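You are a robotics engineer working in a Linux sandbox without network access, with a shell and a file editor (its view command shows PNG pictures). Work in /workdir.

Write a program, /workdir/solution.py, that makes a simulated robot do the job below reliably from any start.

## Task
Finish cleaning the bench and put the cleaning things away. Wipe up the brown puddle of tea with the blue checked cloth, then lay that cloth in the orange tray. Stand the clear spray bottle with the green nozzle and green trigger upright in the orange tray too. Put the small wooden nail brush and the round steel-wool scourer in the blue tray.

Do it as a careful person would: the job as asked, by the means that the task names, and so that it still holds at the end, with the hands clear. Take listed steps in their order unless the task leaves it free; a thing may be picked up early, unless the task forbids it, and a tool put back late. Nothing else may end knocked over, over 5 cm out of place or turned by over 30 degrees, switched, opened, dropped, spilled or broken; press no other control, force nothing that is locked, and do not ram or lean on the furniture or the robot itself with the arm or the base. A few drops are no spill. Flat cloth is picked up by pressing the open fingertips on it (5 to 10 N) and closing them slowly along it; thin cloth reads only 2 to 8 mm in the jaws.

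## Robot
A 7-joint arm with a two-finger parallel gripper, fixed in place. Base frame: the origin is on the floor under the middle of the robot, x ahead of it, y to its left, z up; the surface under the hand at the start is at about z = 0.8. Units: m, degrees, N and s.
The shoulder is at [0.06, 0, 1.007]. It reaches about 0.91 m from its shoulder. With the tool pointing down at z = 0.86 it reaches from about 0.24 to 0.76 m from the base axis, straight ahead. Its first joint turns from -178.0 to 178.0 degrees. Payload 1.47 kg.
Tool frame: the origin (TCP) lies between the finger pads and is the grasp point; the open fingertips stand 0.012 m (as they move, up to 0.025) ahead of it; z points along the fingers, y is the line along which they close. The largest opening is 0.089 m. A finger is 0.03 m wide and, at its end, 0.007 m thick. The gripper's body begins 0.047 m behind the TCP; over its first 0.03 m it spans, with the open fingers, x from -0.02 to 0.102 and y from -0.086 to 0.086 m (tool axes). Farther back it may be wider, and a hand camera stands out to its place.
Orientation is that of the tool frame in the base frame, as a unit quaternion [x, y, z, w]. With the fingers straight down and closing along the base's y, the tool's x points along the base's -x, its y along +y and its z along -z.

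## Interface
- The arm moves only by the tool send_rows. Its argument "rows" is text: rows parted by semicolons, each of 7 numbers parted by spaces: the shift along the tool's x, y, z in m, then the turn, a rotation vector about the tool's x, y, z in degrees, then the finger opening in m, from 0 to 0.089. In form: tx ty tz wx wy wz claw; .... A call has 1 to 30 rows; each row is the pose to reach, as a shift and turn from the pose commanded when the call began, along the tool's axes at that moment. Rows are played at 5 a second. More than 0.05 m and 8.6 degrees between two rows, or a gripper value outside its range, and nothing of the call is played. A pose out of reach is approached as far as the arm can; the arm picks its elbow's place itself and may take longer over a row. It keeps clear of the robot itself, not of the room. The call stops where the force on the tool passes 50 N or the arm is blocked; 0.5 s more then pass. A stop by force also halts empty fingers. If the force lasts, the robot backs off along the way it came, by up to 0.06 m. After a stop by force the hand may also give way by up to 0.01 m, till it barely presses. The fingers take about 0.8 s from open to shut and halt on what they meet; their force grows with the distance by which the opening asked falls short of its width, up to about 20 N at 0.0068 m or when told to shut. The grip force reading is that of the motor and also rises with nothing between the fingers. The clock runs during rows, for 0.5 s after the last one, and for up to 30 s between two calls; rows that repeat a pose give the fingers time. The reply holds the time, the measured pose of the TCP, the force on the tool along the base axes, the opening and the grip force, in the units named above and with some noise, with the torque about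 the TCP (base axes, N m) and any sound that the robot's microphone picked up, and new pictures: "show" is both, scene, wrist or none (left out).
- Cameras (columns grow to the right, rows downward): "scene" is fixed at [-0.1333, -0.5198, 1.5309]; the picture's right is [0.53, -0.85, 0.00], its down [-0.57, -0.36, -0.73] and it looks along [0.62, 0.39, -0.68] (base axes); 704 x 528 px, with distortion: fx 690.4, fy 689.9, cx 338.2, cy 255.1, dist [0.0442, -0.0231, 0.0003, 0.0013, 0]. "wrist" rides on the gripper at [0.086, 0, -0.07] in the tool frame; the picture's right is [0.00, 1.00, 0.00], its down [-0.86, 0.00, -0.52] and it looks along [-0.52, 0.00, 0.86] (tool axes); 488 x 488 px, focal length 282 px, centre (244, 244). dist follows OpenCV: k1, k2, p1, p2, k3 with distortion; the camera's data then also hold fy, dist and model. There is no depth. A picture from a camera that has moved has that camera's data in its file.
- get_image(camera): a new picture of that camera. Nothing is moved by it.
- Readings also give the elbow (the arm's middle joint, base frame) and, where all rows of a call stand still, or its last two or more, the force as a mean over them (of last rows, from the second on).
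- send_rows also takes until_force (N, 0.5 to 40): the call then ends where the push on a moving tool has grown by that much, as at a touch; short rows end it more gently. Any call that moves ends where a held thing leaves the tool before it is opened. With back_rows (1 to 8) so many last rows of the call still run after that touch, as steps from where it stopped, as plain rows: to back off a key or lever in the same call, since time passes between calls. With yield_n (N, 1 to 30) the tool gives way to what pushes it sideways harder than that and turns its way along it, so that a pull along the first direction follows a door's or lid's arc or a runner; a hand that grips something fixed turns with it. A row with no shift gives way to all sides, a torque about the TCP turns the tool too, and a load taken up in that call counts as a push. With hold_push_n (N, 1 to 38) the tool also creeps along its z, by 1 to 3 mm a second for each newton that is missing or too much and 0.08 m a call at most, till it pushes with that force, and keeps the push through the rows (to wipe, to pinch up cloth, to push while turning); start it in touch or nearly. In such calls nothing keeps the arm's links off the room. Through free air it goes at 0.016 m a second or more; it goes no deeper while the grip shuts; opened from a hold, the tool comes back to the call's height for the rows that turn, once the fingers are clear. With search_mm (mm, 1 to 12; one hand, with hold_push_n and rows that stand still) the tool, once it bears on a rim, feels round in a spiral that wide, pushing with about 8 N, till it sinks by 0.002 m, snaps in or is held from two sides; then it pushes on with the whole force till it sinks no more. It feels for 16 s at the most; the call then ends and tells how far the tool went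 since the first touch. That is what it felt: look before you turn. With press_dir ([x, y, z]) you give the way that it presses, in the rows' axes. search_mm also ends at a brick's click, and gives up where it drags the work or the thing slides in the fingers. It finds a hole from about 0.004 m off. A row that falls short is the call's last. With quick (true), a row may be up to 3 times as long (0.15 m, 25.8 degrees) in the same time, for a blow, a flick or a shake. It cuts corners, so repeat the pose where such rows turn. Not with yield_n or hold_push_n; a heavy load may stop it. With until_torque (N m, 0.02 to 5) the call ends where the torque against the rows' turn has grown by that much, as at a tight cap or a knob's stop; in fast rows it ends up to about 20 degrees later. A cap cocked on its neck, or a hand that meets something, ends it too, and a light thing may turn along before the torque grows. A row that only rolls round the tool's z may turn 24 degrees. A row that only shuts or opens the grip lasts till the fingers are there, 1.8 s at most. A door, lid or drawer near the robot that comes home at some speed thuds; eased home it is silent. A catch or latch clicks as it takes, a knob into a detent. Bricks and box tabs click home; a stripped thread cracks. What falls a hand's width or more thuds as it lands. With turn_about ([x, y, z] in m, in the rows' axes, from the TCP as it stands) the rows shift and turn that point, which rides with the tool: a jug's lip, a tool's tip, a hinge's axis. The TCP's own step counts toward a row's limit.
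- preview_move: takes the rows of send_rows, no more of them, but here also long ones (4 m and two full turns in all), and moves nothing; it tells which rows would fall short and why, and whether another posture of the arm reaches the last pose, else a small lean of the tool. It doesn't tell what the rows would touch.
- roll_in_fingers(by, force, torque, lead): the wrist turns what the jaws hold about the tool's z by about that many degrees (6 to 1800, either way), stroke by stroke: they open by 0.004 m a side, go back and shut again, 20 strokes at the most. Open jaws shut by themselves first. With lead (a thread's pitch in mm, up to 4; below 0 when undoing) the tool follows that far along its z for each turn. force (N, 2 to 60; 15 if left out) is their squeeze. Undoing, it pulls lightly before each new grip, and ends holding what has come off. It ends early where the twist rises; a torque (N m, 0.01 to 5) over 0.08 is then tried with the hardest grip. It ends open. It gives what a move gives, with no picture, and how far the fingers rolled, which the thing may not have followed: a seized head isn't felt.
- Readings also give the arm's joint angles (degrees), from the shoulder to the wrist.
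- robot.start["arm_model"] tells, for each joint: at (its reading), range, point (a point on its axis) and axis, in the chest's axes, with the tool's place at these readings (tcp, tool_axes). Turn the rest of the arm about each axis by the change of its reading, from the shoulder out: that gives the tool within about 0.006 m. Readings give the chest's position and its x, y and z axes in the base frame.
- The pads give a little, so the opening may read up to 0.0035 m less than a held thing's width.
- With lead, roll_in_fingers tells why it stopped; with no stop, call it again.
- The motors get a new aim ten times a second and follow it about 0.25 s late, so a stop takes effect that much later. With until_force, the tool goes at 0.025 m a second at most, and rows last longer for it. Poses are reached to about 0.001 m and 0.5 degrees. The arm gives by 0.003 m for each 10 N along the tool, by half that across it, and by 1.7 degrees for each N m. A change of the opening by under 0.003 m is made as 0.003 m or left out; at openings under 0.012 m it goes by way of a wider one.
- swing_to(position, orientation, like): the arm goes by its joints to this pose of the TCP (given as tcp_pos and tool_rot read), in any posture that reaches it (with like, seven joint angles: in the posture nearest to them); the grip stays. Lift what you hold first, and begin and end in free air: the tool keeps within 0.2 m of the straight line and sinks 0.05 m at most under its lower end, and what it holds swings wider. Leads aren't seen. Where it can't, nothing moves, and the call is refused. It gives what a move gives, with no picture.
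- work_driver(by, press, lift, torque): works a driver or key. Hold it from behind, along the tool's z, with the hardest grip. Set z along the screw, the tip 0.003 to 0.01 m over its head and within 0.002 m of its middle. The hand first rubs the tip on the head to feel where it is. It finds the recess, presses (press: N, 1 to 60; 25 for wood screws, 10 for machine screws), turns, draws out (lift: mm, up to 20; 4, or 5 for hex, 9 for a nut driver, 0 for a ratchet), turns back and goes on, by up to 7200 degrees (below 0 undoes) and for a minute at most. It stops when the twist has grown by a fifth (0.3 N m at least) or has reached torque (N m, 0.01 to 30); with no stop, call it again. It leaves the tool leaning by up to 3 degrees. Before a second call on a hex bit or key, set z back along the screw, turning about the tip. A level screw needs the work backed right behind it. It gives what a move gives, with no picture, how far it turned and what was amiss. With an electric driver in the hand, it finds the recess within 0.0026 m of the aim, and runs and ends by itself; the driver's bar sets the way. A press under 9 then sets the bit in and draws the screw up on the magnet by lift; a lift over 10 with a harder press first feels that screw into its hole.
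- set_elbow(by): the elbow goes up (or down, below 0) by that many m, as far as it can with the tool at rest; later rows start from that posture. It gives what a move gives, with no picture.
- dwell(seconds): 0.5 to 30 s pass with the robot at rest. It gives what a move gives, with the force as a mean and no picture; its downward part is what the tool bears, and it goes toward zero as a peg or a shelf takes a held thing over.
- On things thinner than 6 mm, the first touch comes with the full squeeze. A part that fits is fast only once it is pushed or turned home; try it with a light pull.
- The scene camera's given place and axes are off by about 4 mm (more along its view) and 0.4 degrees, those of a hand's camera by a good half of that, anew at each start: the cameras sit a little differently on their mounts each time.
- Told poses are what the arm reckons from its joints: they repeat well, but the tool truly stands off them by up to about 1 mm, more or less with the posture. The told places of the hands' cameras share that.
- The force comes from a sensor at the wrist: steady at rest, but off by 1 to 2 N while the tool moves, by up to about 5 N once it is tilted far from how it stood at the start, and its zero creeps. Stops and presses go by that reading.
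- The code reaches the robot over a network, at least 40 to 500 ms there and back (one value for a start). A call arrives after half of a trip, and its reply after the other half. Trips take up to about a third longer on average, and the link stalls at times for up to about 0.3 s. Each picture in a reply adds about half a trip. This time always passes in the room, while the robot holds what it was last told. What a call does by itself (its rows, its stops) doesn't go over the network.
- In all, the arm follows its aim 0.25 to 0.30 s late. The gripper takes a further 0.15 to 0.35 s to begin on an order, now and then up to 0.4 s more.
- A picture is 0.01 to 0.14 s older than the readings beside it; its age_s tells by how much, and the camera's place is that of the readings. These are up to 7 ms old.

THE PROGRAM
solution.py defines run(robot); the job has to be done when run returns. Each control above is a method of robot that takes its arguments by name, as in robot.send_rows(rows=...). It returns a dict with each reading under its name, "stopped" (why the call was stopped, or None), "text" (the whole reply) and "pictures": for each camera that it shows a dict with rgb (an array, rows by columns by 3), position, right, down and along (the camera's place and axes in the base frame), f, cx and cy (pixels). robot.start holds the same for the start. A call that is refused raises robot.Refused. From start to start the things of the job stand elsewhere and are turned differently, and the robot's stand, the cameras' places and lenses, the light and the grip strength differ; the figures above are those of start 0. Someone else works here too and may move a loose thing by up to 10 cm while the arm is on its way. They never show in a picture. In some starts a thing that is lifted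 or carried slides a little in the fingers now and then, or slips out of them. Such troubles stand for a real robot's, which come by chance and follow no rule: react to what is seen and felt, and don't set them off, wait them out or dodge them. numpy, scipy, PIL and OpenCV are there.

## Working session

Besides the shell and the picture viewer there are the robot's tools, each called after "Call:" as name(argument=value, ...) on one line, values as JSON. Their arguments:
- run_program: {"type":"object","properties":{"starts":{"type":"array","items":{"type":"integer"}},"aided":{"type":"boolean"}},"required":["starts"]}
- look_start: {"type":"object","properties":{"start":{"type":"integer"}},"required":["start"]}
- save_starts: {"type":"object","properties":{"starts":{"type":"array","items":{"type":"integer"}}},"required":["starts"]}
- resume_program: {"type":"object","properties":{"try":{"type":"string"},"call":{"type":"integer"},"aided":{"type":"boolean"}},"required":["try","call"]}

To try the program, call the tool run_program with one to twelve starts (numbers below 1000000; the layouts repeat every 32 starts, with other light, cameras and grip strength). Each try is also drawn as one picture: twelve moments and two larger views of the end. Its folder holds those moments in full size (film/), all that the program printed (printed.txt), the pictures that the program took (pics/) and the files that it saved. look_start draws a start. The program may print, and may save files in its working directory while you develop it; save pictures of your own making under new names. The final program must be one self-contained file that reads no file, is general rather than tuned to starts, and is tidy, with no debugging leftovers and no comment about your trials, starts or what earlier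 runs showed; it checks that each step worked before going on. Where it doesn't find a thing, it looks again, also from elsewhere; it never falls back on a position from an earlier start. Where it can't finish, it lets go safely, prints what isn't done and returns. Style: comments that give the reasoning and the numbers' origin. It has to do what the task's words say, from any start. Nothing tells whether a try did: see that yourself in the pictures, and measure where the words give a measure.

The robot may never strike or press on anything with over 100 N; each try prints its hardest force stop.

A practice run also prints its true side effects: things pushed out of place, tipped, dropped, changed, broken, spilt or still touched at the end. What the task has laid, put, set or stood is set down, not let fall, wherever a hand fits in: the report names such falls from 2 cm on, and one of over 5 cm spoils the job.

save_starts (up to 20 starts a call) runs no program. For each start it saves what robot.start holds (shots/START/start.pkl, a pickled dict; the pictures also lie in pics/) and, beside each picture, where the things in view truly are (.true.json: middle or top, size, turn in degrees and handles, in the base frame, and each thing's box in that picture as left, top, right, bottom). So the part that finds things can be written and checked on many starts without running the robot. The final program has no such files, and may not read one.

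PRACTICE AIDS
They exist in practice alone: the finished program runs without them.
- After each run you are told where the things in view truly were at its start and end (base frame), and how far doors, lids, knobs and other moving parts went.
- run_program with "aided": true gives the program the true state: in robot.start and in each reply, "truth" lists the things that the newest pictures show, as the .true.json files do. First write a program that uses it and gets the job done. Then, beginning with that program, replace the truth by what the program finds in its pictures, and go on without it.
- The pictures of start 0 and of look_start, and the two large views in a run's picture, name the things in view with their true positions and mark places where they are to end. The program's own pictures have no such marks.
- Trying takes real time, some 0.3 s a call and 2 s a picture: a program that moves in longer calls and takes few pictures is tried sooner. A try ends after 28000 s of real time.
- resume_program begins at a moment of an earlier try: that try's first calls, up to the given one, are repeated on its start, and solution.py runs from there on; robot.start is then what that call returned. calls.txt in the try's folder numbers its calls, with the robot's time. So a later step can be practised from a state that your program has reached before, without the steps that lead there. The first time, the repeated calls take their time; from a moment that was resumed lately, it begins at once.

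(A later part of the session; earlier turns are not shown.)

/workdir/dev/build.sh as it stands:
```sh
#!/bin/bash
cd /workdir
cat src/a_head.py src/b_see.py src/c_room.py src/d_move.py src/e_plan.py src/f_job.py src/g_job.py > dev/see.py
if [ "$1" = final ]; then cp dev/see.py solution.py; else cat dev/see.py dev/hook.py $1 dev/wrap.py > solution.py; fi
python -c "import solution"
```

View /workdir/view/m1.png

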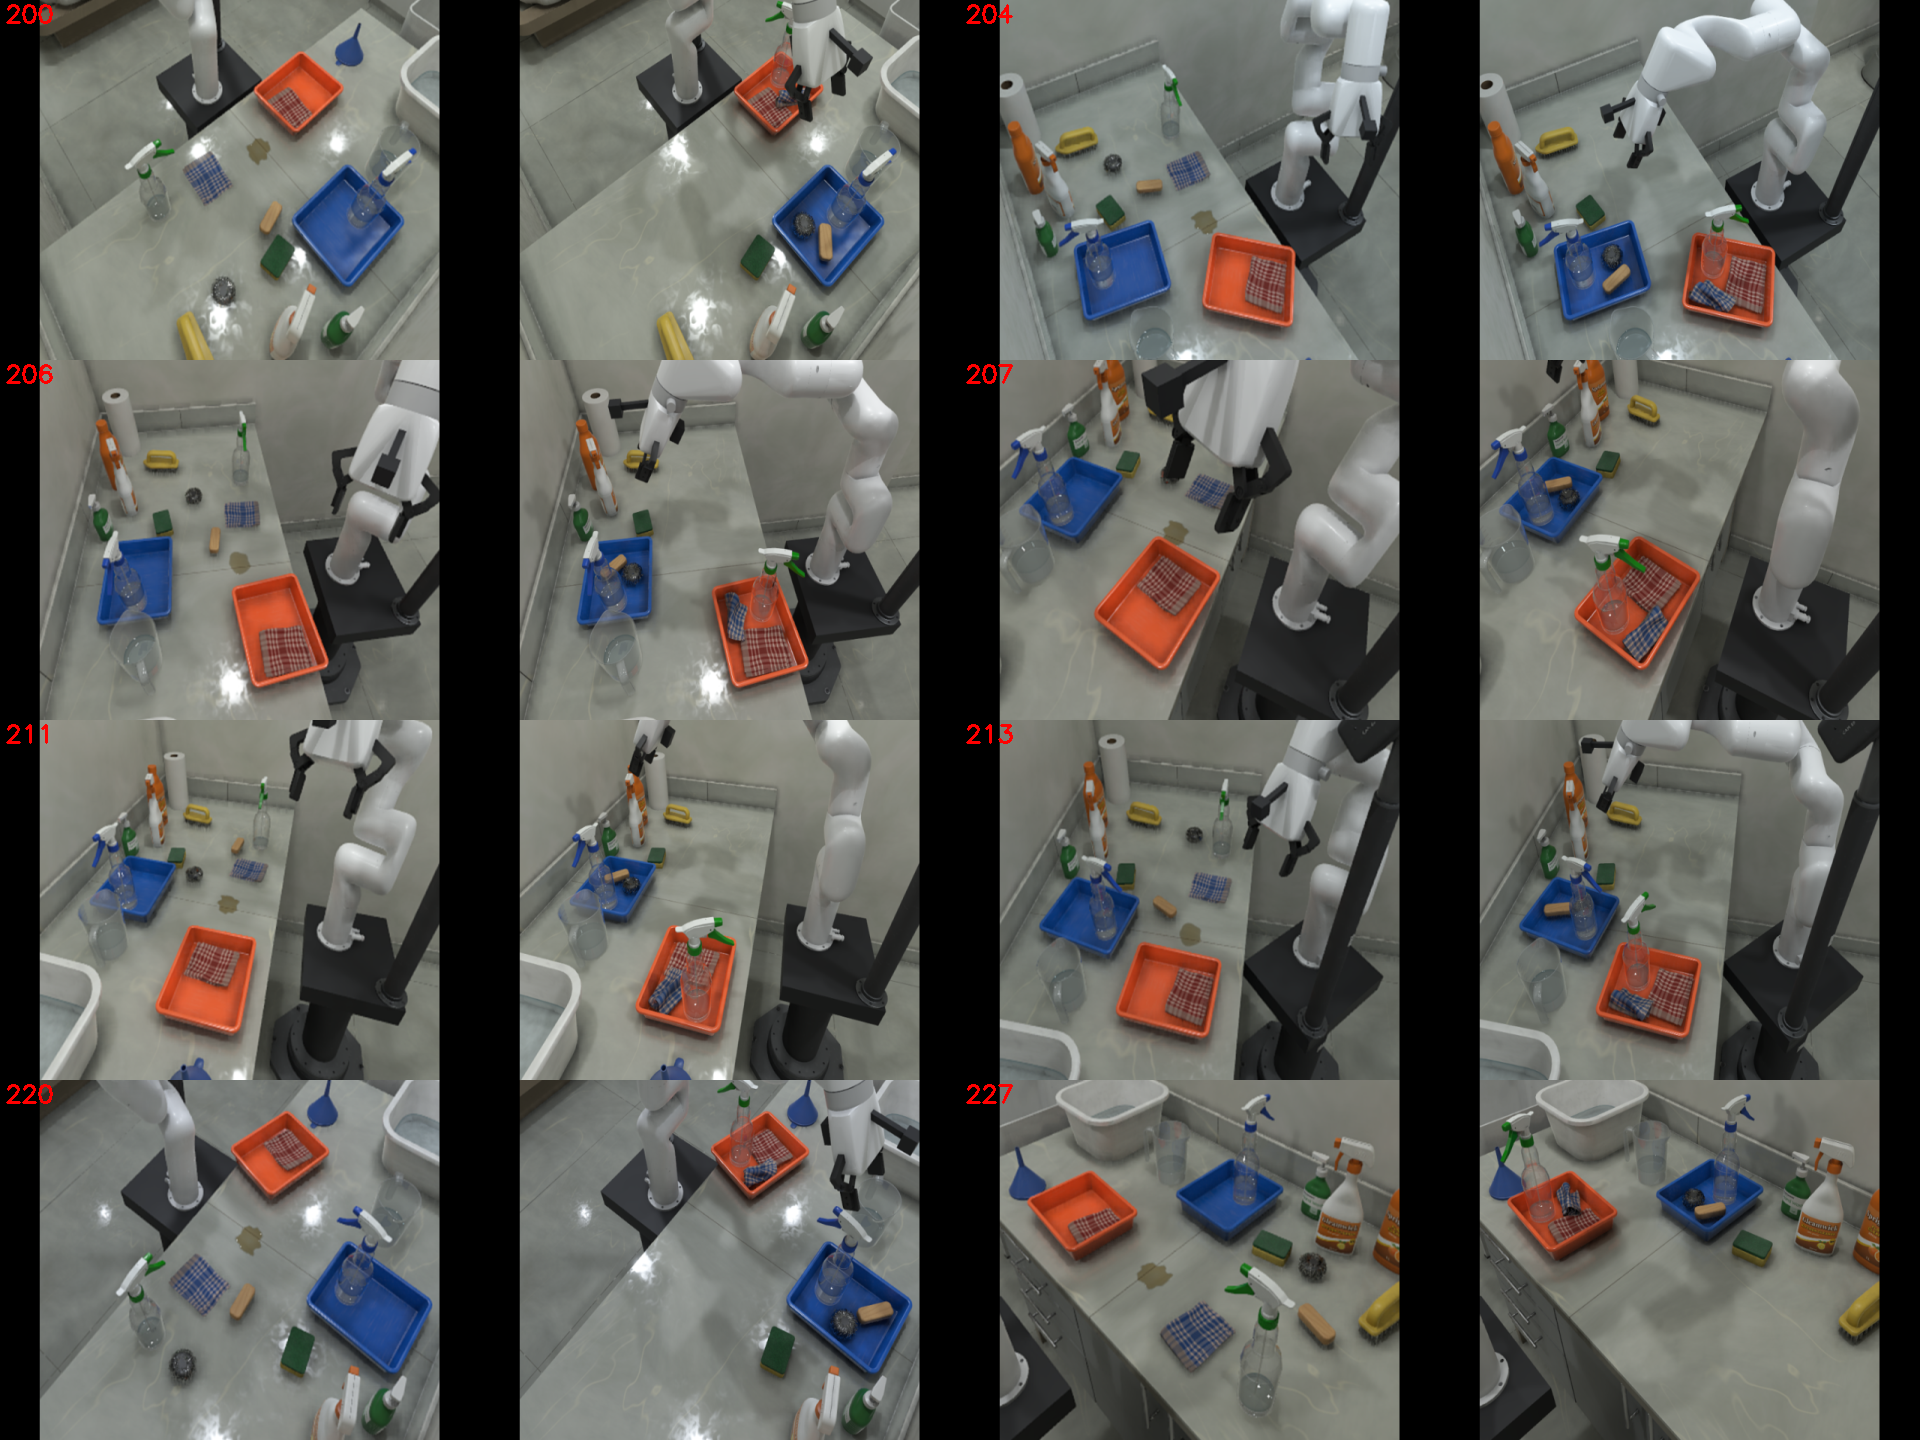

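Call:
run_program(starts=[224,226,229,231,233,234,241,246], aided=false)

```text
start 224: the program ran to its end; ended at 530 s after 229 calls; force stops 0; side effects: none; picture: runs/033_start224/film.png
truly, at the start (base frame, m): checked cloth middle [0.367, -0.279, 0.803], its own corners [[0.434, -0.341, 0.805], [0.437, -0.337, 0.806], [0.419, -0.339, 0.809], [0.418, -0.334, 0.808]], 26% lying open; tray top [0.411, 0.139, 0.804], turned -100.0 degrees; green-topped spray bottle middle [0.35, -0.46, 0.907], turned -90.0 degrees; nail brush middle [0.515, -0.171, 0.817], turned -177.0 degrees; tray top [0.76, -0.04, 0.804], turned -90.0 degrees; steel scourer middle [0.653, -0.413, 0.817], turned 26.0 degrees; green nozzle middle [0.35, -0.406, 1.064], turned to 0.0 degrees (shut 0.0, open 90.0); green trigger middle [0.35, -0.405, 1.028], turned to -0.0 degrees (shut 0.0, open 30.0); spray head middle [0.35, -0.458, 0.941], turned -90.0 degrees; checked cloth middle [0.411, 0.084, 0.807], its own corners [[0.466, 0.011, 0.809], [0.47, 0.015, 0.81], [0.452, 0.015, 0.813], [0.451, 0.021, 0.813]], 27% lying open; sponge middle [0.69, -0.26, 0.816]; plastic tray middle [0.411, 0.139, 0.826], turned -100.0 degrees; spray head middle [0.771, 0.022, 0.945], turned -97.0 degrees; blue nozzle middle [0.778, 0.073, 1.068], turned to 0.0 degrees (shut 0.0, open 90.0); blue trigger middle [0.778, 0.074, 1.032], turned to -0.0 degrees (shut 0.0, open 30.0); blue-topped spray bottle middle [0.771, 0.019, 0.911], turned -97.0 degrees
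truly, at the end (base frame, m): checked cloth middle [0.367, 0.197, 0.82], its own corners [[0.359, 0.259, 0.805], [0.353, 0.258, 0.808], [0.36, 0.263, 0.818], [0.357, 0.26, 0.819]], 13% lying open; tray top [0.411, 0.139, 0.804], turned -100.0 degrees; green-topped spray bottle middle [0.462, 0.187, 0.911], turned 10.0 degrees; nail brush middle [0.795, -0.081, 0.821], turned -126.0 degrees; tray top [0.76, -0.04, 0.804], turned -90.0 degrees; steel scourer middle [0.724, -0.063, 0.821], turned 79.0 degrees; spray head middle [0.771, 0.022, 0.945], turned -97.0 degrees; blue nozzle middle [0.778, 0.073, 1.068], turned to 0.0 degrees (shut 0.0, open 90.0); blue trigger middle [0.778, 0.074, 1.032], turned to -0.0 degrees (shut 0.0, open 30.0); spray head middle [0.459, 0.187, 0.945], turned 10.0 degrees; green nozzle middle [0.409, 0.177, 1.068], turned to 0.0 degrees (shut 0.0, open 90.0); blue-topped spray bottle middle [0.771, 0.019, 0.911], turned -97.0 degrees; green trigger middle [0.408, 0.177, 1.032], turned to -0.0 degrees (shut 0.0, open 30.0); kitchen cleaner trigger middle [0.817, -0.336, 1.025], turned to -0.0 degrees (shut 0.0, open 20.0); plastic tray middle [0.76, -0.04, 0.826], turned -90.0 degrees; soap dispenser pump middle [0.91, -0.25, 0.958], slid to -0.0 (shut 0.0, open 0.013)
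truly, parts that move: green nozzle turns from 0 (shut) to 90 (open) degrees: 0 at the start, 0 to 0 on the way, 0 at the end; green trigger turns from 0 (shut) to 30 (open) degrees: -0 at the start, -0 to -0 on the way, -0 at the end; blue nozzle turns from 0 (shut) to 90 (open) degrees: 0 at the start, 0 to 0 on the way, 0 at the end; blue trigger turns from 0 (shut) to 30 (open) degrees: -0 at the start, -0 to -0 on the way, -0 at the end; right double base unit door turns from 0 (shut) to 108 (open) degrees: 0 at the start, 0 to 0 on the way, 0 at the end; left double base unit door turns from 0 (shut) to 108 (open) degrees: 0 at the start, 0 to 0 on the way, 0 at the end; top drawer slides from 0 (shut) to 475 (open) mm: 0 at the start, 0 to 0 on the way, 0 at the end; second drawer slides from 0 (shut) to 475 (open) mm: 0 at the start, 0 to 0 on the way, 0 at the end
While trying to stand the bottle in the orange tray: stopped in row 4: the held thing left the tool; the commanded pose is now the measured one
All done.

start 226: the program ran to its end; ended at 536 s after 310 calls; force stops 0; side effects: nail brush tipped; picture: runs/033_start226/film.png
truly, at the start (base frame, m): checked cloth middle [0.367, -0.229, 0.803], its own corners [[0.434, -0.291, 0.805], [0.437, -0.287, 0.806], [0.419, -0.289, 0.809], [0.418, -0.284, 0.808]], 26% lying open; tray top [0.43, 0.198, 0.804], turned -86.0 degrees; green-topped spray bottle middle [0.35, -0.41, 0.907], turned -90.0 degrees; nail brush middle [0.661, -0.409, 0.817], turned -143.0 degrees; tray top [0.76, 0.01, 0.804], turned -90.0 degrees; steel scourer middle [0.549, -0.206, 0.817], turned 152.0 degrees; green nozzle middle [0.35, -0.356, 1.064], turned to 0.0 degrees (shut 0.0, open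 90.0); green trigger middle [0.35, -0.355, 1.028], turned to -0.0 degrees (shut 0.0, open 30.0); spray head middle [0.35, -0.408, 0.941], turned -90.0 degrees; sponge middle [0.69, -0.21, 0.816]; checked cloth middle [0.444, 0.145, 0.807], its own corners [[0.514, 0.087, 0.809], [0.517, 0.091, 0.81], [0.499, 0.088, 0.813], [0.498, 0.093, 0.813]], 26% lying open; spray head middle [0.771, 0.072, 0.945], turned -97.0 degrees; kitchen cleaner trigger middle [0.817, -0.286, 1.025], turned to -0.0 degrees (shut 0.0, open 20.0); plastic tray middle [0.43, 0.198, 0.826], turned -86.0 degrees; blue nozzle middle [0.778, 0.123, 1.068], turned to 0.0 degrees (shut 0.0, open 90.0); blue trigger middle [0.778, 0.124, 1.032], turned to -0.0 degrees (shut 0.0, open 30.0)
truly, at the end (base frame, m): checked cloth middle [0.379, 0.24, 0.82], its own corners [[0.394, 0.162, 0.815], [0.398, 0.165, 0.814], [0.39, 0.166, 0.832], [0.39, 0.17, 0.833]], 13% lying open; tray top [0.43, 0.198, 0.804], turned -86.0 degrees; green-topped spray bottle middle [0.475, 0.248, 0.911], turned 24.0 degrees; nail brush middle [0.801, -0.045, 0.821], turned -124.0 degrees; tray top [0.76, 0.01, 0.804], turned -90.0 degrees; steel scourer middle [0.725, -0.029, 0.821], turned 173.0 degrees; spray head middle [0.771, 0.072, 0.945], turned -97.0 degrees; blue nozzle middle [0.778, 0.123, 1.068], turned to 0.0 degrees (shut 0.0, open 90.0); blue trigger middle [0.778, 0.124, 1.032], turned to -0.0 degrees (shut 0.0, open 30.0); green nozzle middle [0.426, 0.226, 1.068], turned to 0.0 degrees (shut 0.0, open 90.0); spray head middle [0.473, 0.247, 0.945], turned 24.0 degrees; blue-topped spray bottle middle [0.771, 0.069, 0.911], turned -97.0 degrees; kitchen cleaner trigger middle [0.817, -0.286, 1.025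], turned to -0.0 degrees (shut 0.0, open 20.0); green trigger middle [0.426, 0.226, 1.032], turned to -0.0 degrees (shut 0.0, open 30.0); soap dispenser pump middle [0.91, -0.2, 0.958], slid to -0.0 (shut 0.0, open 0.013); plastic tray middle [0.76, 0.01, 0.826], turned -90.0 degrees
truly, parts that move: green nozzle turns from 0 (shut) to 90 (open) degrees: 0 at the start, 0 to 0 on the way, 0 at the end; green trigger turns from 0 (shut) to 30 (open) degrees: -0 at the start, -0 to -0 on the way, -0 at the end; kitchen cleaner trigger turns from 0 (shut) to 20 (open) degrees: -0 at the start, -0 to -0 on the way, -0 at the end; blue nozzle turns from 0 (shut) to 90 (open) degrees: 0 at the start, 0 to 0 on the way, 0 at the end; blue trigger turns from 0 (shut) to 30 (open) degrees: -0 at the start, -0 to -0 on the way, -0 at the end; right double base unit door turns from 0 (shut) to 108 (open) degrees: 0 at the start, 0 to 0 on the way, 0 at the end; left double base unit door turns from 0 (shut) to 108 (open) degrees: 0 at the start, 0 to 0 on the way, 0 at the end; second drawer slides from 0 (shut) to 475 (open) mm: 0 at the start, 0 to 0 on the way, 0 at the end
While trying to put the nail brush in the blue tray: stopped in row 9: the held thing left the tool; the commanded pose is now the measured one
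While trying to put the nail brush in the blue tray: there is no room for the hand to take the brush
While trying to put the nail brush in the blue tray: there is no room for the hand to take the brush
While trying to put the nail brush in the blue tray: there is no room for the hand to take the brush
While trying to put the nail brush in the blue tray: there is no room for the hand to take the brush
While trying to put the nail brush in the blue tray: there is no room for the hand to take the brush
While trying to put the nail brush in the blue tray: there is no room for the hand to take the brush
While trying to put the nail brush in the blue tray: there is no room for the hand to take the brush
While trying to put the nail brush in the blue tray: there is no room for the hand to take the brush
The nail brush could not be righted, and is put away as it lies.
While trying to put the scourer in the blue tray: the scourer is no longer where it was
All done.

start 229: the program ran to its end; ended at 377 s after 203 calls; force stops 0; side effects: none; picture: runs/033_start229/film.png
truly, at the start (base frame, m): checked cloth middle [0.317, -0.229, 0.803], its own corners [[0.384, -0.291, 0.805], [0.387, -0.287, 0.806], [0.369, -0.289, 0.809], [0.368, -0.284, 0.808]], 26% lying open; tray top [0.297, 0.238, 0.804], turned 89.0 degrees; green-topped spray bottle middle [0.3, -0.41, 0.907], turned -90.0 degrees; nail brush middle [0.458, -0.219, 0.817], turned -141.0 degrees; tray top [0.71, 0.01, 0.804], turned -90.0 degrees; steel scourer middle [0.583, -0.384, 0.817], turned -92.0 degrees; plastic tray middle [0.297, 0.238, 0.826], turned 89.0 degrees; checked cloth middle [0.287, 0.292, 0.807], its own corners [[0.221, 0.354, 0.81], [0.219, 0.351,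 0.81], [0.236, 0.353, 0.813], [0.238, 0.348, 0.813]], 26% lying open; blue nozzle middle [0.728, 0.123, 1.068], turned to 0.0 degrees (shut 0.0, open 90.0); blue trigger middle [0.728, 0.124, 1.032], turned to -0.0 degrees (shut 0.0, open 30.0); spray head middle [0.721, 0.072, 0.945], turned -97.0 degrees; measuring jug middle [0.675, 0.25, 0.872], turned 110.0 degrees; blue-topped spray bottle middle [0.721, 0.069, 0.911], turned -97.0 degrees; plastic tray middle [0.71, 0.01, 0.826], turned -90.0 degrees; funnel middle [0.3, 0.52, 0.862], turned -90.0 degrees
truly, at the end (base frame, m): checked cloth middle [0.351, 0.186, 0.819], its own corners [[0.36, 0.262, 0.806], [0.356, 0.259, 0.805], [0.357, 0.26, 0.828], [0.355, 0.253, 0.828]], 13% lying open; tray top [0.297, 0.238, 0.804], turned 89.0 degrees; green-topped spray bottle middle [0.259, 0.187, 0.911], turned 20.0 degrees; nail brush middle [0.751, -0.04, 0.821], turned -122.0 degrees; tray top [0.71, 0.01, 0.804], turned -90.0 degrees; steel scourer middle [0.679, -0.03, 0.821], turned -58.0 degrees; spray head middle [0.721, 0.072, 0.945], turned -97.0 degrees; blue nozzle middle [0.728, 0.123, 1.068], turned to 0.0 degrees (shut 0.0, open 90.0); blue trigger middle [0.728, 0.124, 1.032], turned to -0.0 degrees (shut 0.0, open 30.0); kitchen cleaner trigger middle [0.767, -0.286, 1.025], turned to -0.0 degrees (shut 0.0, open 20.0); blue-topped spray bottle middle [0.721, 0.069, 0.911], turned -97.0 degrees; soap dispenser pump middle [0.86, -0.2, 0.958], slid to -0.0 (shut 0.0, open 0.013); plastic tray middle [0.71, 0.01, 0.826], turned -90.0 degrees; spray head middle [0.257, 0.186, 0.945], turned 20.0 degrees; sponge middle [0.64, -0.21, 0.816]
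truly, parts that move: blue nozzle turns from 0 (shut) to 90 (open) degrees: 0 at the start, 0 to 0 on the way, 0 at the end; blue trigger turns from 0 (shut) to 30 (open) degrees: -0 at the start, -0 to -0 on the way, -0 at the end; green nozzle turns from 0 (shut) to 90 (open) degrees: 0 at the start, 0 to 0 on the way, 0 at the end; green trigger turns from 0 (shut) to 30 (open) degrees: -0 at the start, -0 to -0 on the way, -0 at the end; right double base unit door turns from 0 (shut) to 108 (open) degrees: 0 at the start, 0 to 0 on the way, 0 at the end; left double base unit door turns from 0 (shut) to 108 (open) degrees: 0 at the start, 0 to 0 on the way, 0 at the end; second drawer slides from 0 (shut) to 475 (open) mm: 0 at the start, 0 to 0 on the way, 0 at the end; kitchen cleaner trigger turns from 0 (shut) to 20 (open) degrees: -0 at the start, -0 to -0 on the way, -0 at the end
All done.

start 231: the program ran to its end; ended at 480 s after 231 calls; force stops 0; side effects: none; picture: runs/033_start231/film.png
truly, at the start (base frame, m): checked cloth middle [0.367, -0.229, 0.803], its own corners [[0.434, -0.291, 0.805], [0.437, -0.287, 0.806], [0.419, -0.289, 0.809], [0.418, -0.284, 0.808]], 26% lying open; tray top [0.47, 0.212, 0.804], turned -169.0 degrees; green-topped spray bottle middle [0.35, -0.41, 0.907], turned -90.0 degrees; nail brush middle [0.57, -0.329, 0.817], turned -50.0 degrees; tray top [0.76, 0.01, 0.804], turned -90.0 degrees; steel scourer middle [0.724, -0.344, 0.817], turned -177.0 degrees; green nozzle middle [0.35, -0.356, 1.064], turned to 0.0 degrees (shut 0.0, open 90.0); green trigger middle [0.35, -0.355, 1.028], turned to -0.0 degrees (shut 0.0, open 30.0); spray head middle [0.35, -0.408, 0.941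], turned -90.0 degrees
truly, at the end (base frame, m): checked cloth middle [0.505, 0.267, 0.819], its own corners [[0.447, 0.261, 0.814], [0.447, 0.259, 0.814], [0.445, 0.237, 0.828], [0.448, 0.24, 0.831]], 11% lying open; tray top [0.47, 0.212, 0.804], turned -168.0 degrees; green-topped spray bottle middle [0.531, 0.182, 0.911], turned -12.0 degrees; nail brush middle [0.796, -0.032, 0.821], turned 58.0 degrees; tray top [0.76, 0.01, 0.804], turned -90.0 degrees; steel scourer middle [0.726, -0.019, 0.821], turned -140.0 degrees; spray head middle [0.771, 0.072, 0.945], turned -97.0 degrees; blue nozzle middle [0.778, 0.123, 1.068], turned to 0.0 degrees (shut 0.0, open 90.0); blue trigger middle [0.778, 0.124, 1.032], turned to -0.0 degrees (shut 0.0, open 30.0); spray head middle [0.528, 0.182, 0.945], turned -12.0 degrees; green nozzle middle [0.478, 0.193, 1.068], turned to 0.0 degrees (shut 0.0, open 90.0); green trigger middle [0.477, 0.193, 1.032], turned to -0.0 degrees (shut 0.0, open 30.0); blue-topped spray bottle middle [0.771, 0.07, 0.911], turned -97.0 degrees; kitchen cleaner trigger middle [0.817, -0.286, 1.025], turned to -0.0 degrees (shut 0.0, open 20.0); soap dispenser pump middle [0.91, -0.2, 0.958], slid to -0.0 (shut 0.0, open 0.013); plastic tray middle [0.76, 0.01, 0.826], turned -90.0 degrees
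truly, parts that move: green nozzle turns from 0 (shut) to 90 (open) degrees: 0 at the start, 0 to 0 on the way, 0 at the end; green trigger turns from 0 (shut) to 30 (open) degrees: -0 at the start, -0 to -0 on the way, -0 at the end; blue nozzle turns from 0 (shut) to 90 (open) degrees: 0 at the start, 0 to 0 on the way, 0 at the end; blue trigger turns from 0 (shut) to 30 (open) degrees: -0 at the start, -0 to -0 on the way, -0 at the end; right double base unit door turns from 0 (shut) to 108 (open) degrees: 0 at the start, 0 to 0 on the way, 0 at the end; left double base unit door turns from 0 (shut) to 108 (open) degrees: 0 at the start, 0 to 0 on the way, 0 at the end; second drawer slides from 0 (shut) to 475 (open) mm: 0 at the start, 0 to 0 on the way, 0 at the end; kitchen cleaner trigger turns from 0 (shut) to 20 (open) degrees: -0 at the start, -0 to -0 on the way, -0 at the end
While trying to put the scourer in the blue tray: the scourer is no longer where it was
All done.

start 233: the program ran to its end; ended at 387 s after 204 calls; force stops 0; side effects: none; picture: runs/033_start233/film.png
truly, at the start (base frame, m): checked cloth middle [0.367, -0.279, 0.803], its own corners [[0.434, -0.341, 0.805], [0.437, -0.337, 0.806], [0.419, -0.339, 0.809], [0.418, -0.334, 0.808]], 26% lying open; tray top [0.346, 0.165, 0.804], turned 42.0 degrees; green-topped spray bottle middle [0.35, -0.46, 0.907], turned -90.0 degrees; nail brush middle [0.517, -0.3, 0.817], turned -84.0 degrees; tray top [0.76, -0.04, 0.804], turned -90.0 degrees; steel scourer middle [0.709, -0.435, 0.817], turned -7.0 degrees; green nozzle middle [0.35, -0.406, 1.064], turned to 0.0 degrees (shut 0.0, open 90.0); green trigger middle [0.35, -0.405, 1.028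], turned to -0.0 degrees (shut 0.0, open 30.0); spray head middle [0.35, -0.458, 0.941], turned -90.0 degrees; sponge middle [0.69, -0.26, 0.816]; spray head middle [0.771, 0.022, 0.945], turned -97.0 degrees; kitchen cleaner trigger middle [0.817, -0.336, 1.025], turned to -0.0 degrees (shut 0.0, open 20.0); blue-topped spray bottle middle [0.771, 0.019, 0.911], turned -97.0 degrees; plastic tray middle [0.76, -0.04, 0.826], turned -90.0 degrees
truly, at the end (base frame, m): checked cloth middle [0.344, 0.094, 0.82], its own corners [[0.299, 0.054, 0.805], [0.302, 0.053, 0.806], [0.305, 0.046, 0.805], [0.31, 0.049, 0.806]], 12% lying open; tray top [0.346, 0.165, 0.804], turned 42.0 degrees; green-topped spray bottle middle [0.276, 0.162, 0.911], turned 18.0 degrees; nail brush middle [0.798, -0.084, 0.821], turned 55.0 degrees; tray top [0.76, -0.04, 0.804], turned -90.0 degrees; steel scourer middle [0.725, -0.069, 0.821], turned 29.0 degrees; spray head middle [0.771, 0.022, 0.945], turned -97.0 degrees; blue nozzle middle [0.778, 0.073, 1.068], turned to 0.0 degrees (shut 0.0, open 90.0); blue trigger middle [0.778, 0.074, 1.032], turned to -0.0 degrees (shut 0.0, open 30.0); blue-topped spray bottle middle [0.771, 0.019, 0.911], turned -97.0 degrees; kitchen cleaner trigger middle [0.817, -0.336, 1.025], turned to -0.0 degrees (shut 0.0, open 20.0); plastic tray middle [0.76, -0.04, 0.826], turned -90.0 degrees; soap dispenser pump middle [0.91, -0.25, 0.958], slid to -0.0 (shut 0.0, open 0.013); measuring jug middle [0.725, 0.2, 0.872], turned 110.0 degrees
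truly, parts that move: green nozzle turns from 0 (shut) to 90 (open) degrees: 0 at the start, 0 to 0 on the way, 0 at the end; green trigger turns from 0 (shut) to 30 (open) degrees: -0 at the start, -0 to -0 on the way, -0 at the end; kitchen cleaner trigger turns from 0 (shut) to 20 (open) degrees: -0 at the start, -0 to -0 on the way, -0 at the end; blue nozzle turns from 0 (shut) to 90 (open) degrees: 0 at the start, 0 to 0 on the way, 0 at the end; blue trigger turns from 0 (shut) to 30 (open) degrees: -0 at the start, -0 to -0 on the way, -0 at the end; right double base unit door turns from 0 (shut) to 108 (open) degrees: 0 at the start, 0 to 0 on the way, 0 at the end; left double base unit door turns from 0 (shut) to 108 (open) degrees: 0 at the start, 0 to 0 on the way, 0 at the end; soap dispenser pump slides from 0 (shut) to 13 (open) mm: -0 at the start, -0 to -0 on the way, -0 at the end
All done.

start 234: the program ran to its end; ended at 449 s after 207 calls; force stops 0; side effects: none; picture: runs/033_start234/film.png
truly, at the start (base frame, m): checked cloth middle [0.367, -0.229, 0.803], its own corners [[0.434, -0.291, 0.805], [0.437, -0.287, 0.806], [0.419, -0.289, 0.809], [0.418, -0.284, 0.808]], 26% lying open; tray top [0.396, 0.258, 0.804], turned -73.0 degrees; green-topped spray bottle middle [0.35, -0.41, 0.907], turned -90.0 degrees; nail brush middle [0.441, -0.552, 0.817], turned 58.0 degrees; steel scourer middle [0.571, -0.113, 0.817], turned 99.0 degrees; green nozzle middle [0.35, -0.356, 1.064], turned to 0.0 degrees (shut 0.0, open 90.0); green trigger middle [0.35, -0.355, 1.028], turned to -0.0 degrees (shut 0.0, open 30.0); spray head middle [0.35, -0.408, 0.941], turned -90.0 degrees; sponge middle [0.69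, -0.21, 0.816]
truly, at the end (base frame, m): checked cloth middle [0.427, 0.32, 0.82], its own corners [[0.489, 0.27, 0.805], [0.489, 0.274, 0.806], [0.478, 0.262, 0.821], [0.475, 0.266, 0.822]], 13% lying open; tray top [0.396, 0.258, 0.804], turned -73.0 degrees; green-topped spray bottle middle [0.342, 0.302, 0.911], turned 38.0 degrees; nail brush middle [0.796, -0.032, 0.821], turned -125.0 degrees; tray top [0.76, 0.01, 0.804], turned -90.0 degrees; steel scourer middle [0.722, -0.017, 0.821], turned 109.0 degrees; spray head middle [0.771, 0.072, 0.945], turned -97.0 degrees; blue nozzle middle [0.778, 0.123, 1.068], turned to 0.0 degrees (shut 0.0, open 90.0); blue trigger middle [0.778, 0.124, 1.032], turned to -0.0 degrees (shut 0.0, open 30.0); blue-topped spray bottle middle [0.771, 0.069, 0.911], turned -97.0 degrees; kitchen cleaner trigger middle [0.817, -0.286, 1.025], turned to -0.0 degrees (shut 0.0, open 20.0); plastic tray middle [0.76, 0.01, 0.826], turned -90.0 degrees; soap dispenser pump middle [0.91, -0.2, 0.958], slid to -0.0 (shut 0.0, open 0.013); measuring jug middle [0.725, 0.25, 0.872], turned 110.0 degrees
truly, parts that move: green nozzle turns from 0 (shut) to 90 (open) degrees: 0 at the start, 0 to 0 on the way, 0 at the end; green trigger turns from 0 (shut) to 30 (open) degrees: -0 at the start, -0 to -0 on the way, -0 at the end; blue nozzle turns from 0 (shut) to 90 (open) degrees: 0 at the start, 0 to 0 on the way, 0 at the end; blue trigger turns from 0 (shut) to 30 (open) degrees: -0 at the start, -0 to -0 on the way, -0 at the end; kitchen cleaner trigger turns from 0 (shut) to 20 (open) degrees: -0 at the start, -0 to -0 on the way, -0 at the end; soap dispenser pump slides from 0 (shut) to 13 (open) mm: -0 at the start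, -0 to -0 on the way, -0 at the end
All done.

start 241: the program ran to its end; ended at 461 s after 228 calls; force stops 0; side effects: none; picture: runs/033_start241/film.png
truly, at the start (base frame, m): checked cloth middle [0.317, -0.179, 0.803], its own corners [[0.384, -0.241, 0.805], [0.387, -0.237, 0.806], [0.369, -0.239, 0.809], [0.368, -0.234, 0.808]], 26% lying open; tray top [0.326, 0.272, 0.804], turned 25.0 degrees; green-topped spray bottle middle [0.3, -0.36, 0.907], turned -90.0 degrees; nail brush middle [0.581, -0.274, 0.817], turned 137.0 degrees; tray top [0.71, 0.06, 0.804], turned -90.0 degrees; steel scourer middle [0.514, -0.147, 0.817], turned -3.0 degrees; spray head middle [0.721, 0.122, 0.945], turned -97.0 degrees; blue nozzle middle [0.728, 0.173, 1.068], turned to 0.0 degrees (shut 0.0, open 90.0); blue trigger middle [0.728, 0.174, 1.032], turned to -0.0 degrees (shut 0.0, open 30.0); blue-topped spray bottle middle [0.721, 0.119, 0.911], turned -97.0 degrees; plastic tray middle [0.326, 0.272, 0.826], turned 25.0 degrees; checked cloth middle [0.371, 0.304, 0.807], its own corners [[0.399, 0.39, 0.809], [0.395, 0.391, 0.81], [0.404, 0.376, 0.813], [0.4, 0.373, 0.813]], 26% lying open; plastic tray middle [0.71, 0.06, 0.826], turned -90.0 degrees; measuring jug middle [0.675, 0.3, 0.872], turned 110.0 degrees; green nozzle middle [0.3, -0.306, 1.064], turned to 0.0 degrees (shut 0.0, open 90.0); green trigger middle [0.3, -0.305, 1.028], turned to -0.0 degrees (shut 0.0, open 30.0)
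truly, at the end (base frame, m): checked cloth middle [0.258, 0.297, 0.819], its own corners [[0.302, 0.362, 0.805], [0.298, 0.362, 0.806], [0.308, 0.353, 0.822], [0.304, 0.349, 0.823]], 13% lying open; tray top [0.326, 0.272, 0.804], turned 25.0 degrees; green-topped spray bottle middle [0.29, 0.211, 0.911], turned 1.0 degrees; nail brush middle [0.752, 0.009, 0.821], turned -118.0 degrees; tray top [0.71, 0.06, 0.804], turned -90.0 degrees; steel scourer middle [0.678, 0.018, 0.821], turned 57.0 degrees; spray head middle [0.721, 0.122, 0.945], turned -97.0 degrees; blue nozzle middle [0.728, 0.173, 1.068], turned to 0.0 degrees (shut 0.0, open 90.0); blue trigger middle [0.728, 0.174, 1.032], turned to -0.0 degrees (shut 0.0, open 30.0); kitchen cleaner trigger middle [0.767, -0.236, 1.025], turned to -0.0 degrees (shut 0.0, open 20.0); blue-topped spray bottle middle [0.721, 0.119, 0.911], turned -97.0 degrees; spray head middle [0.288, 0.211, 0.945], turned 1.0 degrees; soap dispenser pump middle [0.86, -0.15, 0.958], slid to -0.0 (shut 0.0, open 0.013); plastic tray middle [0.71, 0.06, 0.826], turned -90.0 degrees; green nozzle middle [0.236, 0.21, 1.068], turned to 0.0 degrees (shut 0.0, open 90.0); sponge middle [0.64, -0.16, 0.816]
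truly, parts that move: blue nozzle turns from 0 (shut) to 90 (open) degrees: 0 at the start, 0 to 0 on the way, 0 at the end; blue trigger turns from 0 (shut) to 30 (open) degrees: -0 at the start, -0 to -0 on the way, -0 at the end; green nozzle turns from 0 (shut) to 90 (open) degrees: 0 at the start, 0 to 0 on the way, 0 at the end; green trigger turns from 0 (shut) to 30 (open) degrees: -0 at the start, -0 to -0 on the way, -0 at the end; kitchen cleaner trigger turns from 0 (shut) to 20 (open) degrees: -0 at the start, -0 to -0 on the way, -0 at the end; soap dispenser pump slides from 0 (shut) to 13 (open) mm: -0 at the start, -0 to -0 on the way, -0 at the end
While trying to put the nail brush in the blue tray: the brush is no longer where it was
All done.

start 246: the program ran to its end; ended at 399 s after 205 calls; force stops 0; side effects: none; picture: runs/033_start246/film.png
truly, at the start (base frame, m): checked cloth middle [0.317, -0.179, 0.803], its own corners [[0.384, -0.241, 0.805], [0.387, -0.237, 0.806], [0.369, -0.239, 0.809], [0.368, -0.234, 0.808]], 26% lying open; tray top [0.358, 0.312, 0.804], turned 74.0 degrees; green-topped spray bottle middle [0.3, -0.36, 0.907], turned -90.0 degrees; nail brush middle [0.45, -0.293, 0.817], turned -111.0 degrees; tray top [0.676, 0.041, 0.804], turned 172.0 degrees; steel scourer middle [0.623, -0.314, 0.817], turned 149.0 degrees; green trigger middle [0.3, -0.305, 1.028], turned to -0.0 degrees (shut 0.0, open 30.0); green nozzle middle [0.3, -0.306, 1.064], turned to 0.0 degrees (shut 0.0, open 90.0); spray head middle [0.3, -0.358, 0.941], turned -90.0 degrees; sponge middle [0.64, -0.16, 0.816]; kitchen cleaner trigger middle [0.767, -0.236, 1.025], turned to -0.0 degrees (shut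 0.0, open 20.0); spray head middle [0.736, 0.022, 0.945], turned 165.0 degrees; kitchen cleaner middle [0.78, -0.27, 0.935], turned -70.0 degrees; scrubbing brush middle [0.657, -0.469, 0.842], turned -10.0 degrees; blue-topped spray bottle middle [0.733, 0.022, 0.911], turned 165.0 degrees; plastic tray middle [0.676, 0.041, 0.826], turned 172.0 degrees
truly, at the end (base frame, m): checked cloth middle [0.395, 0.248, 0.82], its own corners [[0.417, 0.32, 0.814], [0.407, 0.321, 0.815], [0.416, 0.318, 0.83], [0.412, 0.314, 0.83]], 12% lying open; tray top [0.358, 0.312, 0.804], turned 74.0 degrees; green-topped spray bottle middle [0.306, 0.276, 0.911], turned 7.0 degrees; nail brush middle [0.647, 0.082, 0.821], turned 16.0 degrees; tray top [0.676, 0.041, 0.804], turned 172.0 degrees; steel scourer middle [0.64, 0.006, 0.821], turned -106.0 degrees; spray head middle [0.736, 0.022, 0.945], turned 165.0 degrees; blue nozzle middle [0.785, 0.008, 1.068], turned to 0.0 degrees (shut 0.0, open 90.0); blue trigger middle [0.786, 0.008, 1.032], turned to -0.0 degrees (shut 0.0, open 30.0); kitchen cleaner trigger middle [0.767, -0.236, 1.025], turned to -0.0 degrees (shut 0.0, open 20.0); blue-topped spray bottle middle [0.734, 0.022, 0.911], turned 165.0 degrees; spray head middle [0.304, 0.276, 0.945], turned 7.0 degrees; plastic tray middle [0.676, 0.041, 0.826], turned 172.0 degrees; green nozzle middle [0.253, 0.27, 1.068], turned to 0.0 degrees (shut 0.0, open 90.0); soap dispenser pump middle [0.86, -0.15, 0.958], slid to -0.0 (shut 0.0, open 0.013); green trigger middle [0.252, 0.27, 1.032], turned to -0.0 degrees (shut 0.0, open 30.0)
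truly, parts that move: green trigger turns from 0 (shut) to 30 (open) degrees: -0 at the start, -0 to -0 on the way, -0 at the end; green nozzle turns from 0 (shut) to 90 (open) degrees: 0 at the start, 0 to 0 on the way, 0 at the end; kitchen cleaner trigger turns from 0 (shut) to 20 (open) degrees: -0 at the start, -0 to -0 on the way, -0 at the end; blue nozzle turns from 0 (shut) to 90 (open) degrees: 0 at the start, 0 to 0 on the way, 0 at the end; blue trigger turns from 0 (shut) to 30 (open) degrees: -0 at the start, -0 to -0 on the way, -0 at the end; soap dispenser pump slides from 0 (shut) to 13 (open) mm: -0 at the start, -0 to -0 on the way, -0 at the end
All done.
```

```bash
cd /workdir; cut -c1-170 runs/032_start200/calls.txt | sed -n '170,232p'
```

```text
170 353.1 s send_rows
171 353.3 s get_image
172 354.6 s send_rows
173 358.8 s send_rows
174 359.0 s get_image
175 363.6 s send_rows
176 365.0 s send_rows
177 372.9 s preview_move
178 376.1 s send_rows
179 379.2 s send_rows
180 381.2 s send_rows
181 381.4 s preview_move
182 385.2 s send_rows
183 386.8 s swing_to
184 388.7 s send_rows
185 388.9 s get_image
186 391.5 s swing_to
187 393.4 s send_rows
188 393.7 s get_image
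189 395.9 s swing_to
190 397.9 s send_rows
191 398.2 s get_image
192 406.9 s swing_to
193 408.8 s send_rows
194 409.0 s get_image
195 410.9 s preview_move
196 414.8 s send_rows
197 415.0 s get_image
198 416.3 s send_rows
199 420.2 s send_rows
200 421.6 s send_rows
201 423.5 s send_rows
202 423.8 s preview_move
203 426.9 s send_rows
204 428.2 s swing_to
205 429.4 s send_rows
206 429.6 s get_image
207 430.9 s swing_to
208 432.1 s send_rows
209 432.3 s get_image
210 434.1 s swing_to
211 435.3 s send_rows
212 435.5 s get_image
213 437.7 s swing_to
214 439.7 s send_rows
215 439.9 s get_image
216 448.9 s swing_to
217 450.8 s send_rows
218 451.1 s get_image
219 452.8 s preview_move
220 456.8 s send_rows
221 457.0 s get_image
222 458.3 s send_rows
223 462.3 s send_rows
224 462.5 s get_image
225 466.6 s send_rows
226 467.9 s send_rows
227 475.7 s preview_move
228 482.1 s send_rows
229 483.5 s send_rows
230 483.7 s get_image
231 486.9 s send_rows
232 490.1 s send_rows
```

```bash
cd /workdir; md5sum solution.py; cat dev/pick.py; cat dev/resume.py; cat dev/x_resume.py; cat dev/wrap.py; cut -c1-100 runs/033_start226/calls.txt | sed -n '128,175p' | tr '\n' ';'; ls runs/033_start226/pics | grep png | tr '\n' ' '
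```

```text
dfee9d6c8f63ba7032992e8866c467c7  solution.py
# dev/pick.py run:call ... -> view/m1.png  (wrist pictures side by side)
import sys,pickle,numpy as np,cv2
ims=[]
for a in sys.argv[1:]:
    r,c=a.split(':'); calls=pickle.load(open(f'/workdir/runs/{r}/calls.pkl','rb'))
    p=calls[int(c)][2]['pictures']; im=np.ascontiguousarray(np.asarray((p.get('wrist') or p['scene'])['rgb'])[...,::-1]); im=cv2.resize(im,(round(im.shape[1]*488/im.shape[0]),488))
    cv2.putText(im,a,(5,15),0,0.5,(0,255,255),1); ims.append(im)
while len(ims)%3: ims.append(np.zeros_like(ims[-1]))
rows=[np.hstack(ims[i:i+3]) for i in range(0,len(ims),3)]; w=max(r.shape[1] for r in rows)
cv2.imwrite('/workdir/view/m1.png',np.vstack([np.pad(r,((0,0),(0,w-r.shape[1]),(0,0))) for r in rows]))
# resume.py RUN 'python code run with job' : writes dev/x_resume.py and builds
import sys,pickle,os,numpy as np
s=pickle.load(open('runs/'+sys.argv[1]+'/calls.pkl','rb'))[0][2]
L=lambda v:np.asarray(v).tolist()
body='\n'.join('    '+l for l in sys.argv[2].split('\n'))
open('dev/x_resume.py','w').write('''
_AM=%r
_SC=%r
def run(robot):
    robot.start=dict(robot.start); robot.start['arm_model']=_AM; robot.start['pictures']={'scene':_SC}
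    job=Job(robot); hand=job.hand; scout=job.scout; hand.opening=min(hand.gap,OPEN)
%s
'''%({k:L(v) for k,v in s['arm_model'].items()},{k:L(s['pictures']['scene'][k]) for k in('position','along')},body))
os.system('dev/build.sh dev/x_resume.py')

_AM={'at': [-67.22, -0.49, -0.26, 89.95, -0.03, 90.42, 112.44], 'range': [[-175.0, 175.0], [-116.0, 118.0], [-175.0, 175.0], [-3.0, 181.0], [-175.0, 175.0], [-95.0, 178.0], [-175.0, 175.0]], 'point': [[0.06, 0.0, 0.0], [0.06, 0.0, 0.0], [0.059, 0.0023, 0.293], [0.0791, -0.0462, 0.2934], [0.21, -0.3619, 0.3742], [0.21, -0.3619, 0.3742], [0.2391, -0.4323, 0.2774]], 'axis': [[0.0, 0.0, 1.0], [0.922, 0.3872, 0.0], [-0.0033, 0.0079, 1.0], [0.9238, 0.3829, 0.0], [0.3829, -0.9237, 0.0095], [0.9238, 0.3829, -0.0004], [0.0004, -0.0022, -1.0]], 'slides': [False, False, False, False, False, False, False], 'tcp': [0.2392, -0.4326, 0.1276], 'tool_axes': [[-1.0, -0.0014, -0.0004], [-0.0014, 1.0, -0.0022], [0.0004, -0.0022, -1.0]]}
_SC={'position': [0.5436, 0.5749, 1.688], 'along': [-0.1189, -0.6532, -0.7478]}
def run(robot):
    robot.start=dict(robot.start); robot.start['arm_model']=_AM; robot.start['pictures']={'scene':_SC}
    job=Job(robot); hand=job.hand; scout=job.scout; hand.opening=min(hand.gap,OPEN)
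    print(job.attempt("brush",lambda: job.put_away("brush")))


# ======================= development logging (not part of the final program)
import pickle as _pk, time as _tm, traceback as _tb
class _Spy:
    def __init__(s,robot):
        s.r=robot; s.start=robot.start; s.Refused=robot.Refused; s.log=open('log.txt','w'); s.calls=[]; s.last=robot.start; s.n=0; s.t0=_tm.time()
        s.calls.append(('start',{}, {k:v for k,v in robot.start.items()}))
    def note(s,*a):
        print(*a,file=s.log,flush=True)
    def __getattr__(s,name):
        f=getattr(s.r,name)
        def g(**kw):
            try: r=f(**kw)
            except s.Refused as e:
                s.note('REFUSED',name,e); raise
            s.n+=1; s.calls.append((name,kw,r))
            if name=='get_image': s.note(s.n,'image',kw.get('camera')); s.calls[-1][2]['reading']={k:v for k,v in s.last.items() if k!='pictures'}
            elif name=="preview_move": s.note(s.n,"preview",r["text"][:110]) if "short" in r["text"] else None
            elif 'tcp_pos' in r:
                s.last=r; o={k:v for k,v in kw.items() if k not in('rows','position','orientation','like')}
                s.note(s.n,name,kw['rows'].count(';')+1 if 'rows' in kw else '',o or '','t',r['time'],'p',r['tcp_pos'],'F',r['wrist_force'],'gap',r['finger_gap'],'q',[round(v) for v in r['joint angles']],'STOP '+r['stopped'][:150] if r['stopped'] else '', ' '.join(l for l in r['text'].split('\n') if 'sound' in l or 'heard' in l))
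            return r
        return g
_run=run
def run(robot):
    global _spy
    _spy=_Spy(robot); np.set_printoptions(precision=3,suppress=True,linewidth=200)
    try:
        if '_hook' in globals(): _hook(_spy)
        _run(_spy)
    except Exception:
        _spy.note(_tb.format_exc()); print(_tb.format_exc()[-600:])
    finally:
        _spy.note('real',round(_tm.time()-_spy.t0)); _pk.dump(_spy.calls,open('calls.pkl','wb'))
128 237.6 s send_rows;129 237.6 s get_image;130 239.9 s swing_to;131 241.7 s send_rows;132 241.8 s get_image;133 243.3 s swing_to;134 244.3 s send_rows;135 244.3 s get_image;136 258.1 s swing_to;137 259.1 s send_rows;138 259.1 s get_image;139 261.9 s preview_move;140 268.1 s send_rows;141 269.0 s send_rows;142 269.0 s get_image;143 270.1 s send_rows;144 273.9 s send_rows;145 274.0 s get_image;146 277.6 s send_rows;147 279.1 s send_rows;148 287.2 s preview_move;149 289.7 s send_rows;150 293.1 s send_rows;151 294.9 s send_rows;152 294.9 s preview_move;153 301.2 s send_rows;154 303.2 s send_rows;155 304.3 s swing_to;156 305.9 s send_rows;157 305.9 s get_image;158 308.0 s swing_to;159 309.0 s send_rows;160 309.1 s get_image;161 310.8 s swing_to;162 311.8 s send_rows;163 311.9 s get_image;164 313.4 s swing_to;165 314.5 s send_rows;166 314.6 s get_image;167 315.5 s swing_to;168 316.7 s send_rows;169 316.8 s get_image;170 318.3 s swing_to;171 319.3 s send_rows;172 319.4 s get_image;173 320.3 s swing_to;174 321.3 s send_rows;175 321.4 s get_image;000_scene.png 000_wrist.png 005_wrist.png 009_wrist.png 012_wrist.png 016_wrist.png 019_wrist.png 023_wrist.png 026_wrist.png 030_wrist.png 033_wrist.png 037_wrist.png 040_wrist.png 044_wrist.png 047_wrist.png 051_wrist.png 054_wrist.png 058_wrist.png 061_wrist.png 065_wrist.png 068_wrist.png 072_wrist.png 075_wrist.png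 094_wrist.png 099_wrist.png 110_wrist.png 114_wrist.png 117_wrist.png 120_wrist.png 124_wrist.png 127_wrist.png 130_wrist.png 134_wrist.png 137_wrist.png 145_wrist.png 155_wrist.png 158_wrist.png 162_wrist.png 165_wrist.png 169_wrist.png 173_wrist.png 177_wrist.png 191_wrist.png 194_wrist.png 197_wrist.png 200_wrist.png 203_wrist.png 206_wrist.png 209_wrist.png 213_wrist.png 216_wrist.png 219_wrist.png 222_wrist.png 225_wrist.png 228_wrist.png 231_wrist.png 234_wrist.png 238_wrist.png 241_wrist.png 244_wrist.png 247_wrist.png 250_wrist.png 254_wrist.png 258_wrist.png 261_wrist.png 264_wrist.png 269_wrist.png 279_wrist.png 282_wrist.png 286_wrist.png 289_wrist.png 292_wrist.png 295_wrist.png 299_wrist.png 305_wrist.png 308_wrist.png 311_wrist.png 314_wrist.png 318_wrist.png 321_wrist.png 324_wrist.png 330_wrist.png 339_wrist.png 342_wrist.png 345_wrist.png 349_wrist.png 352_wrist.png 
```

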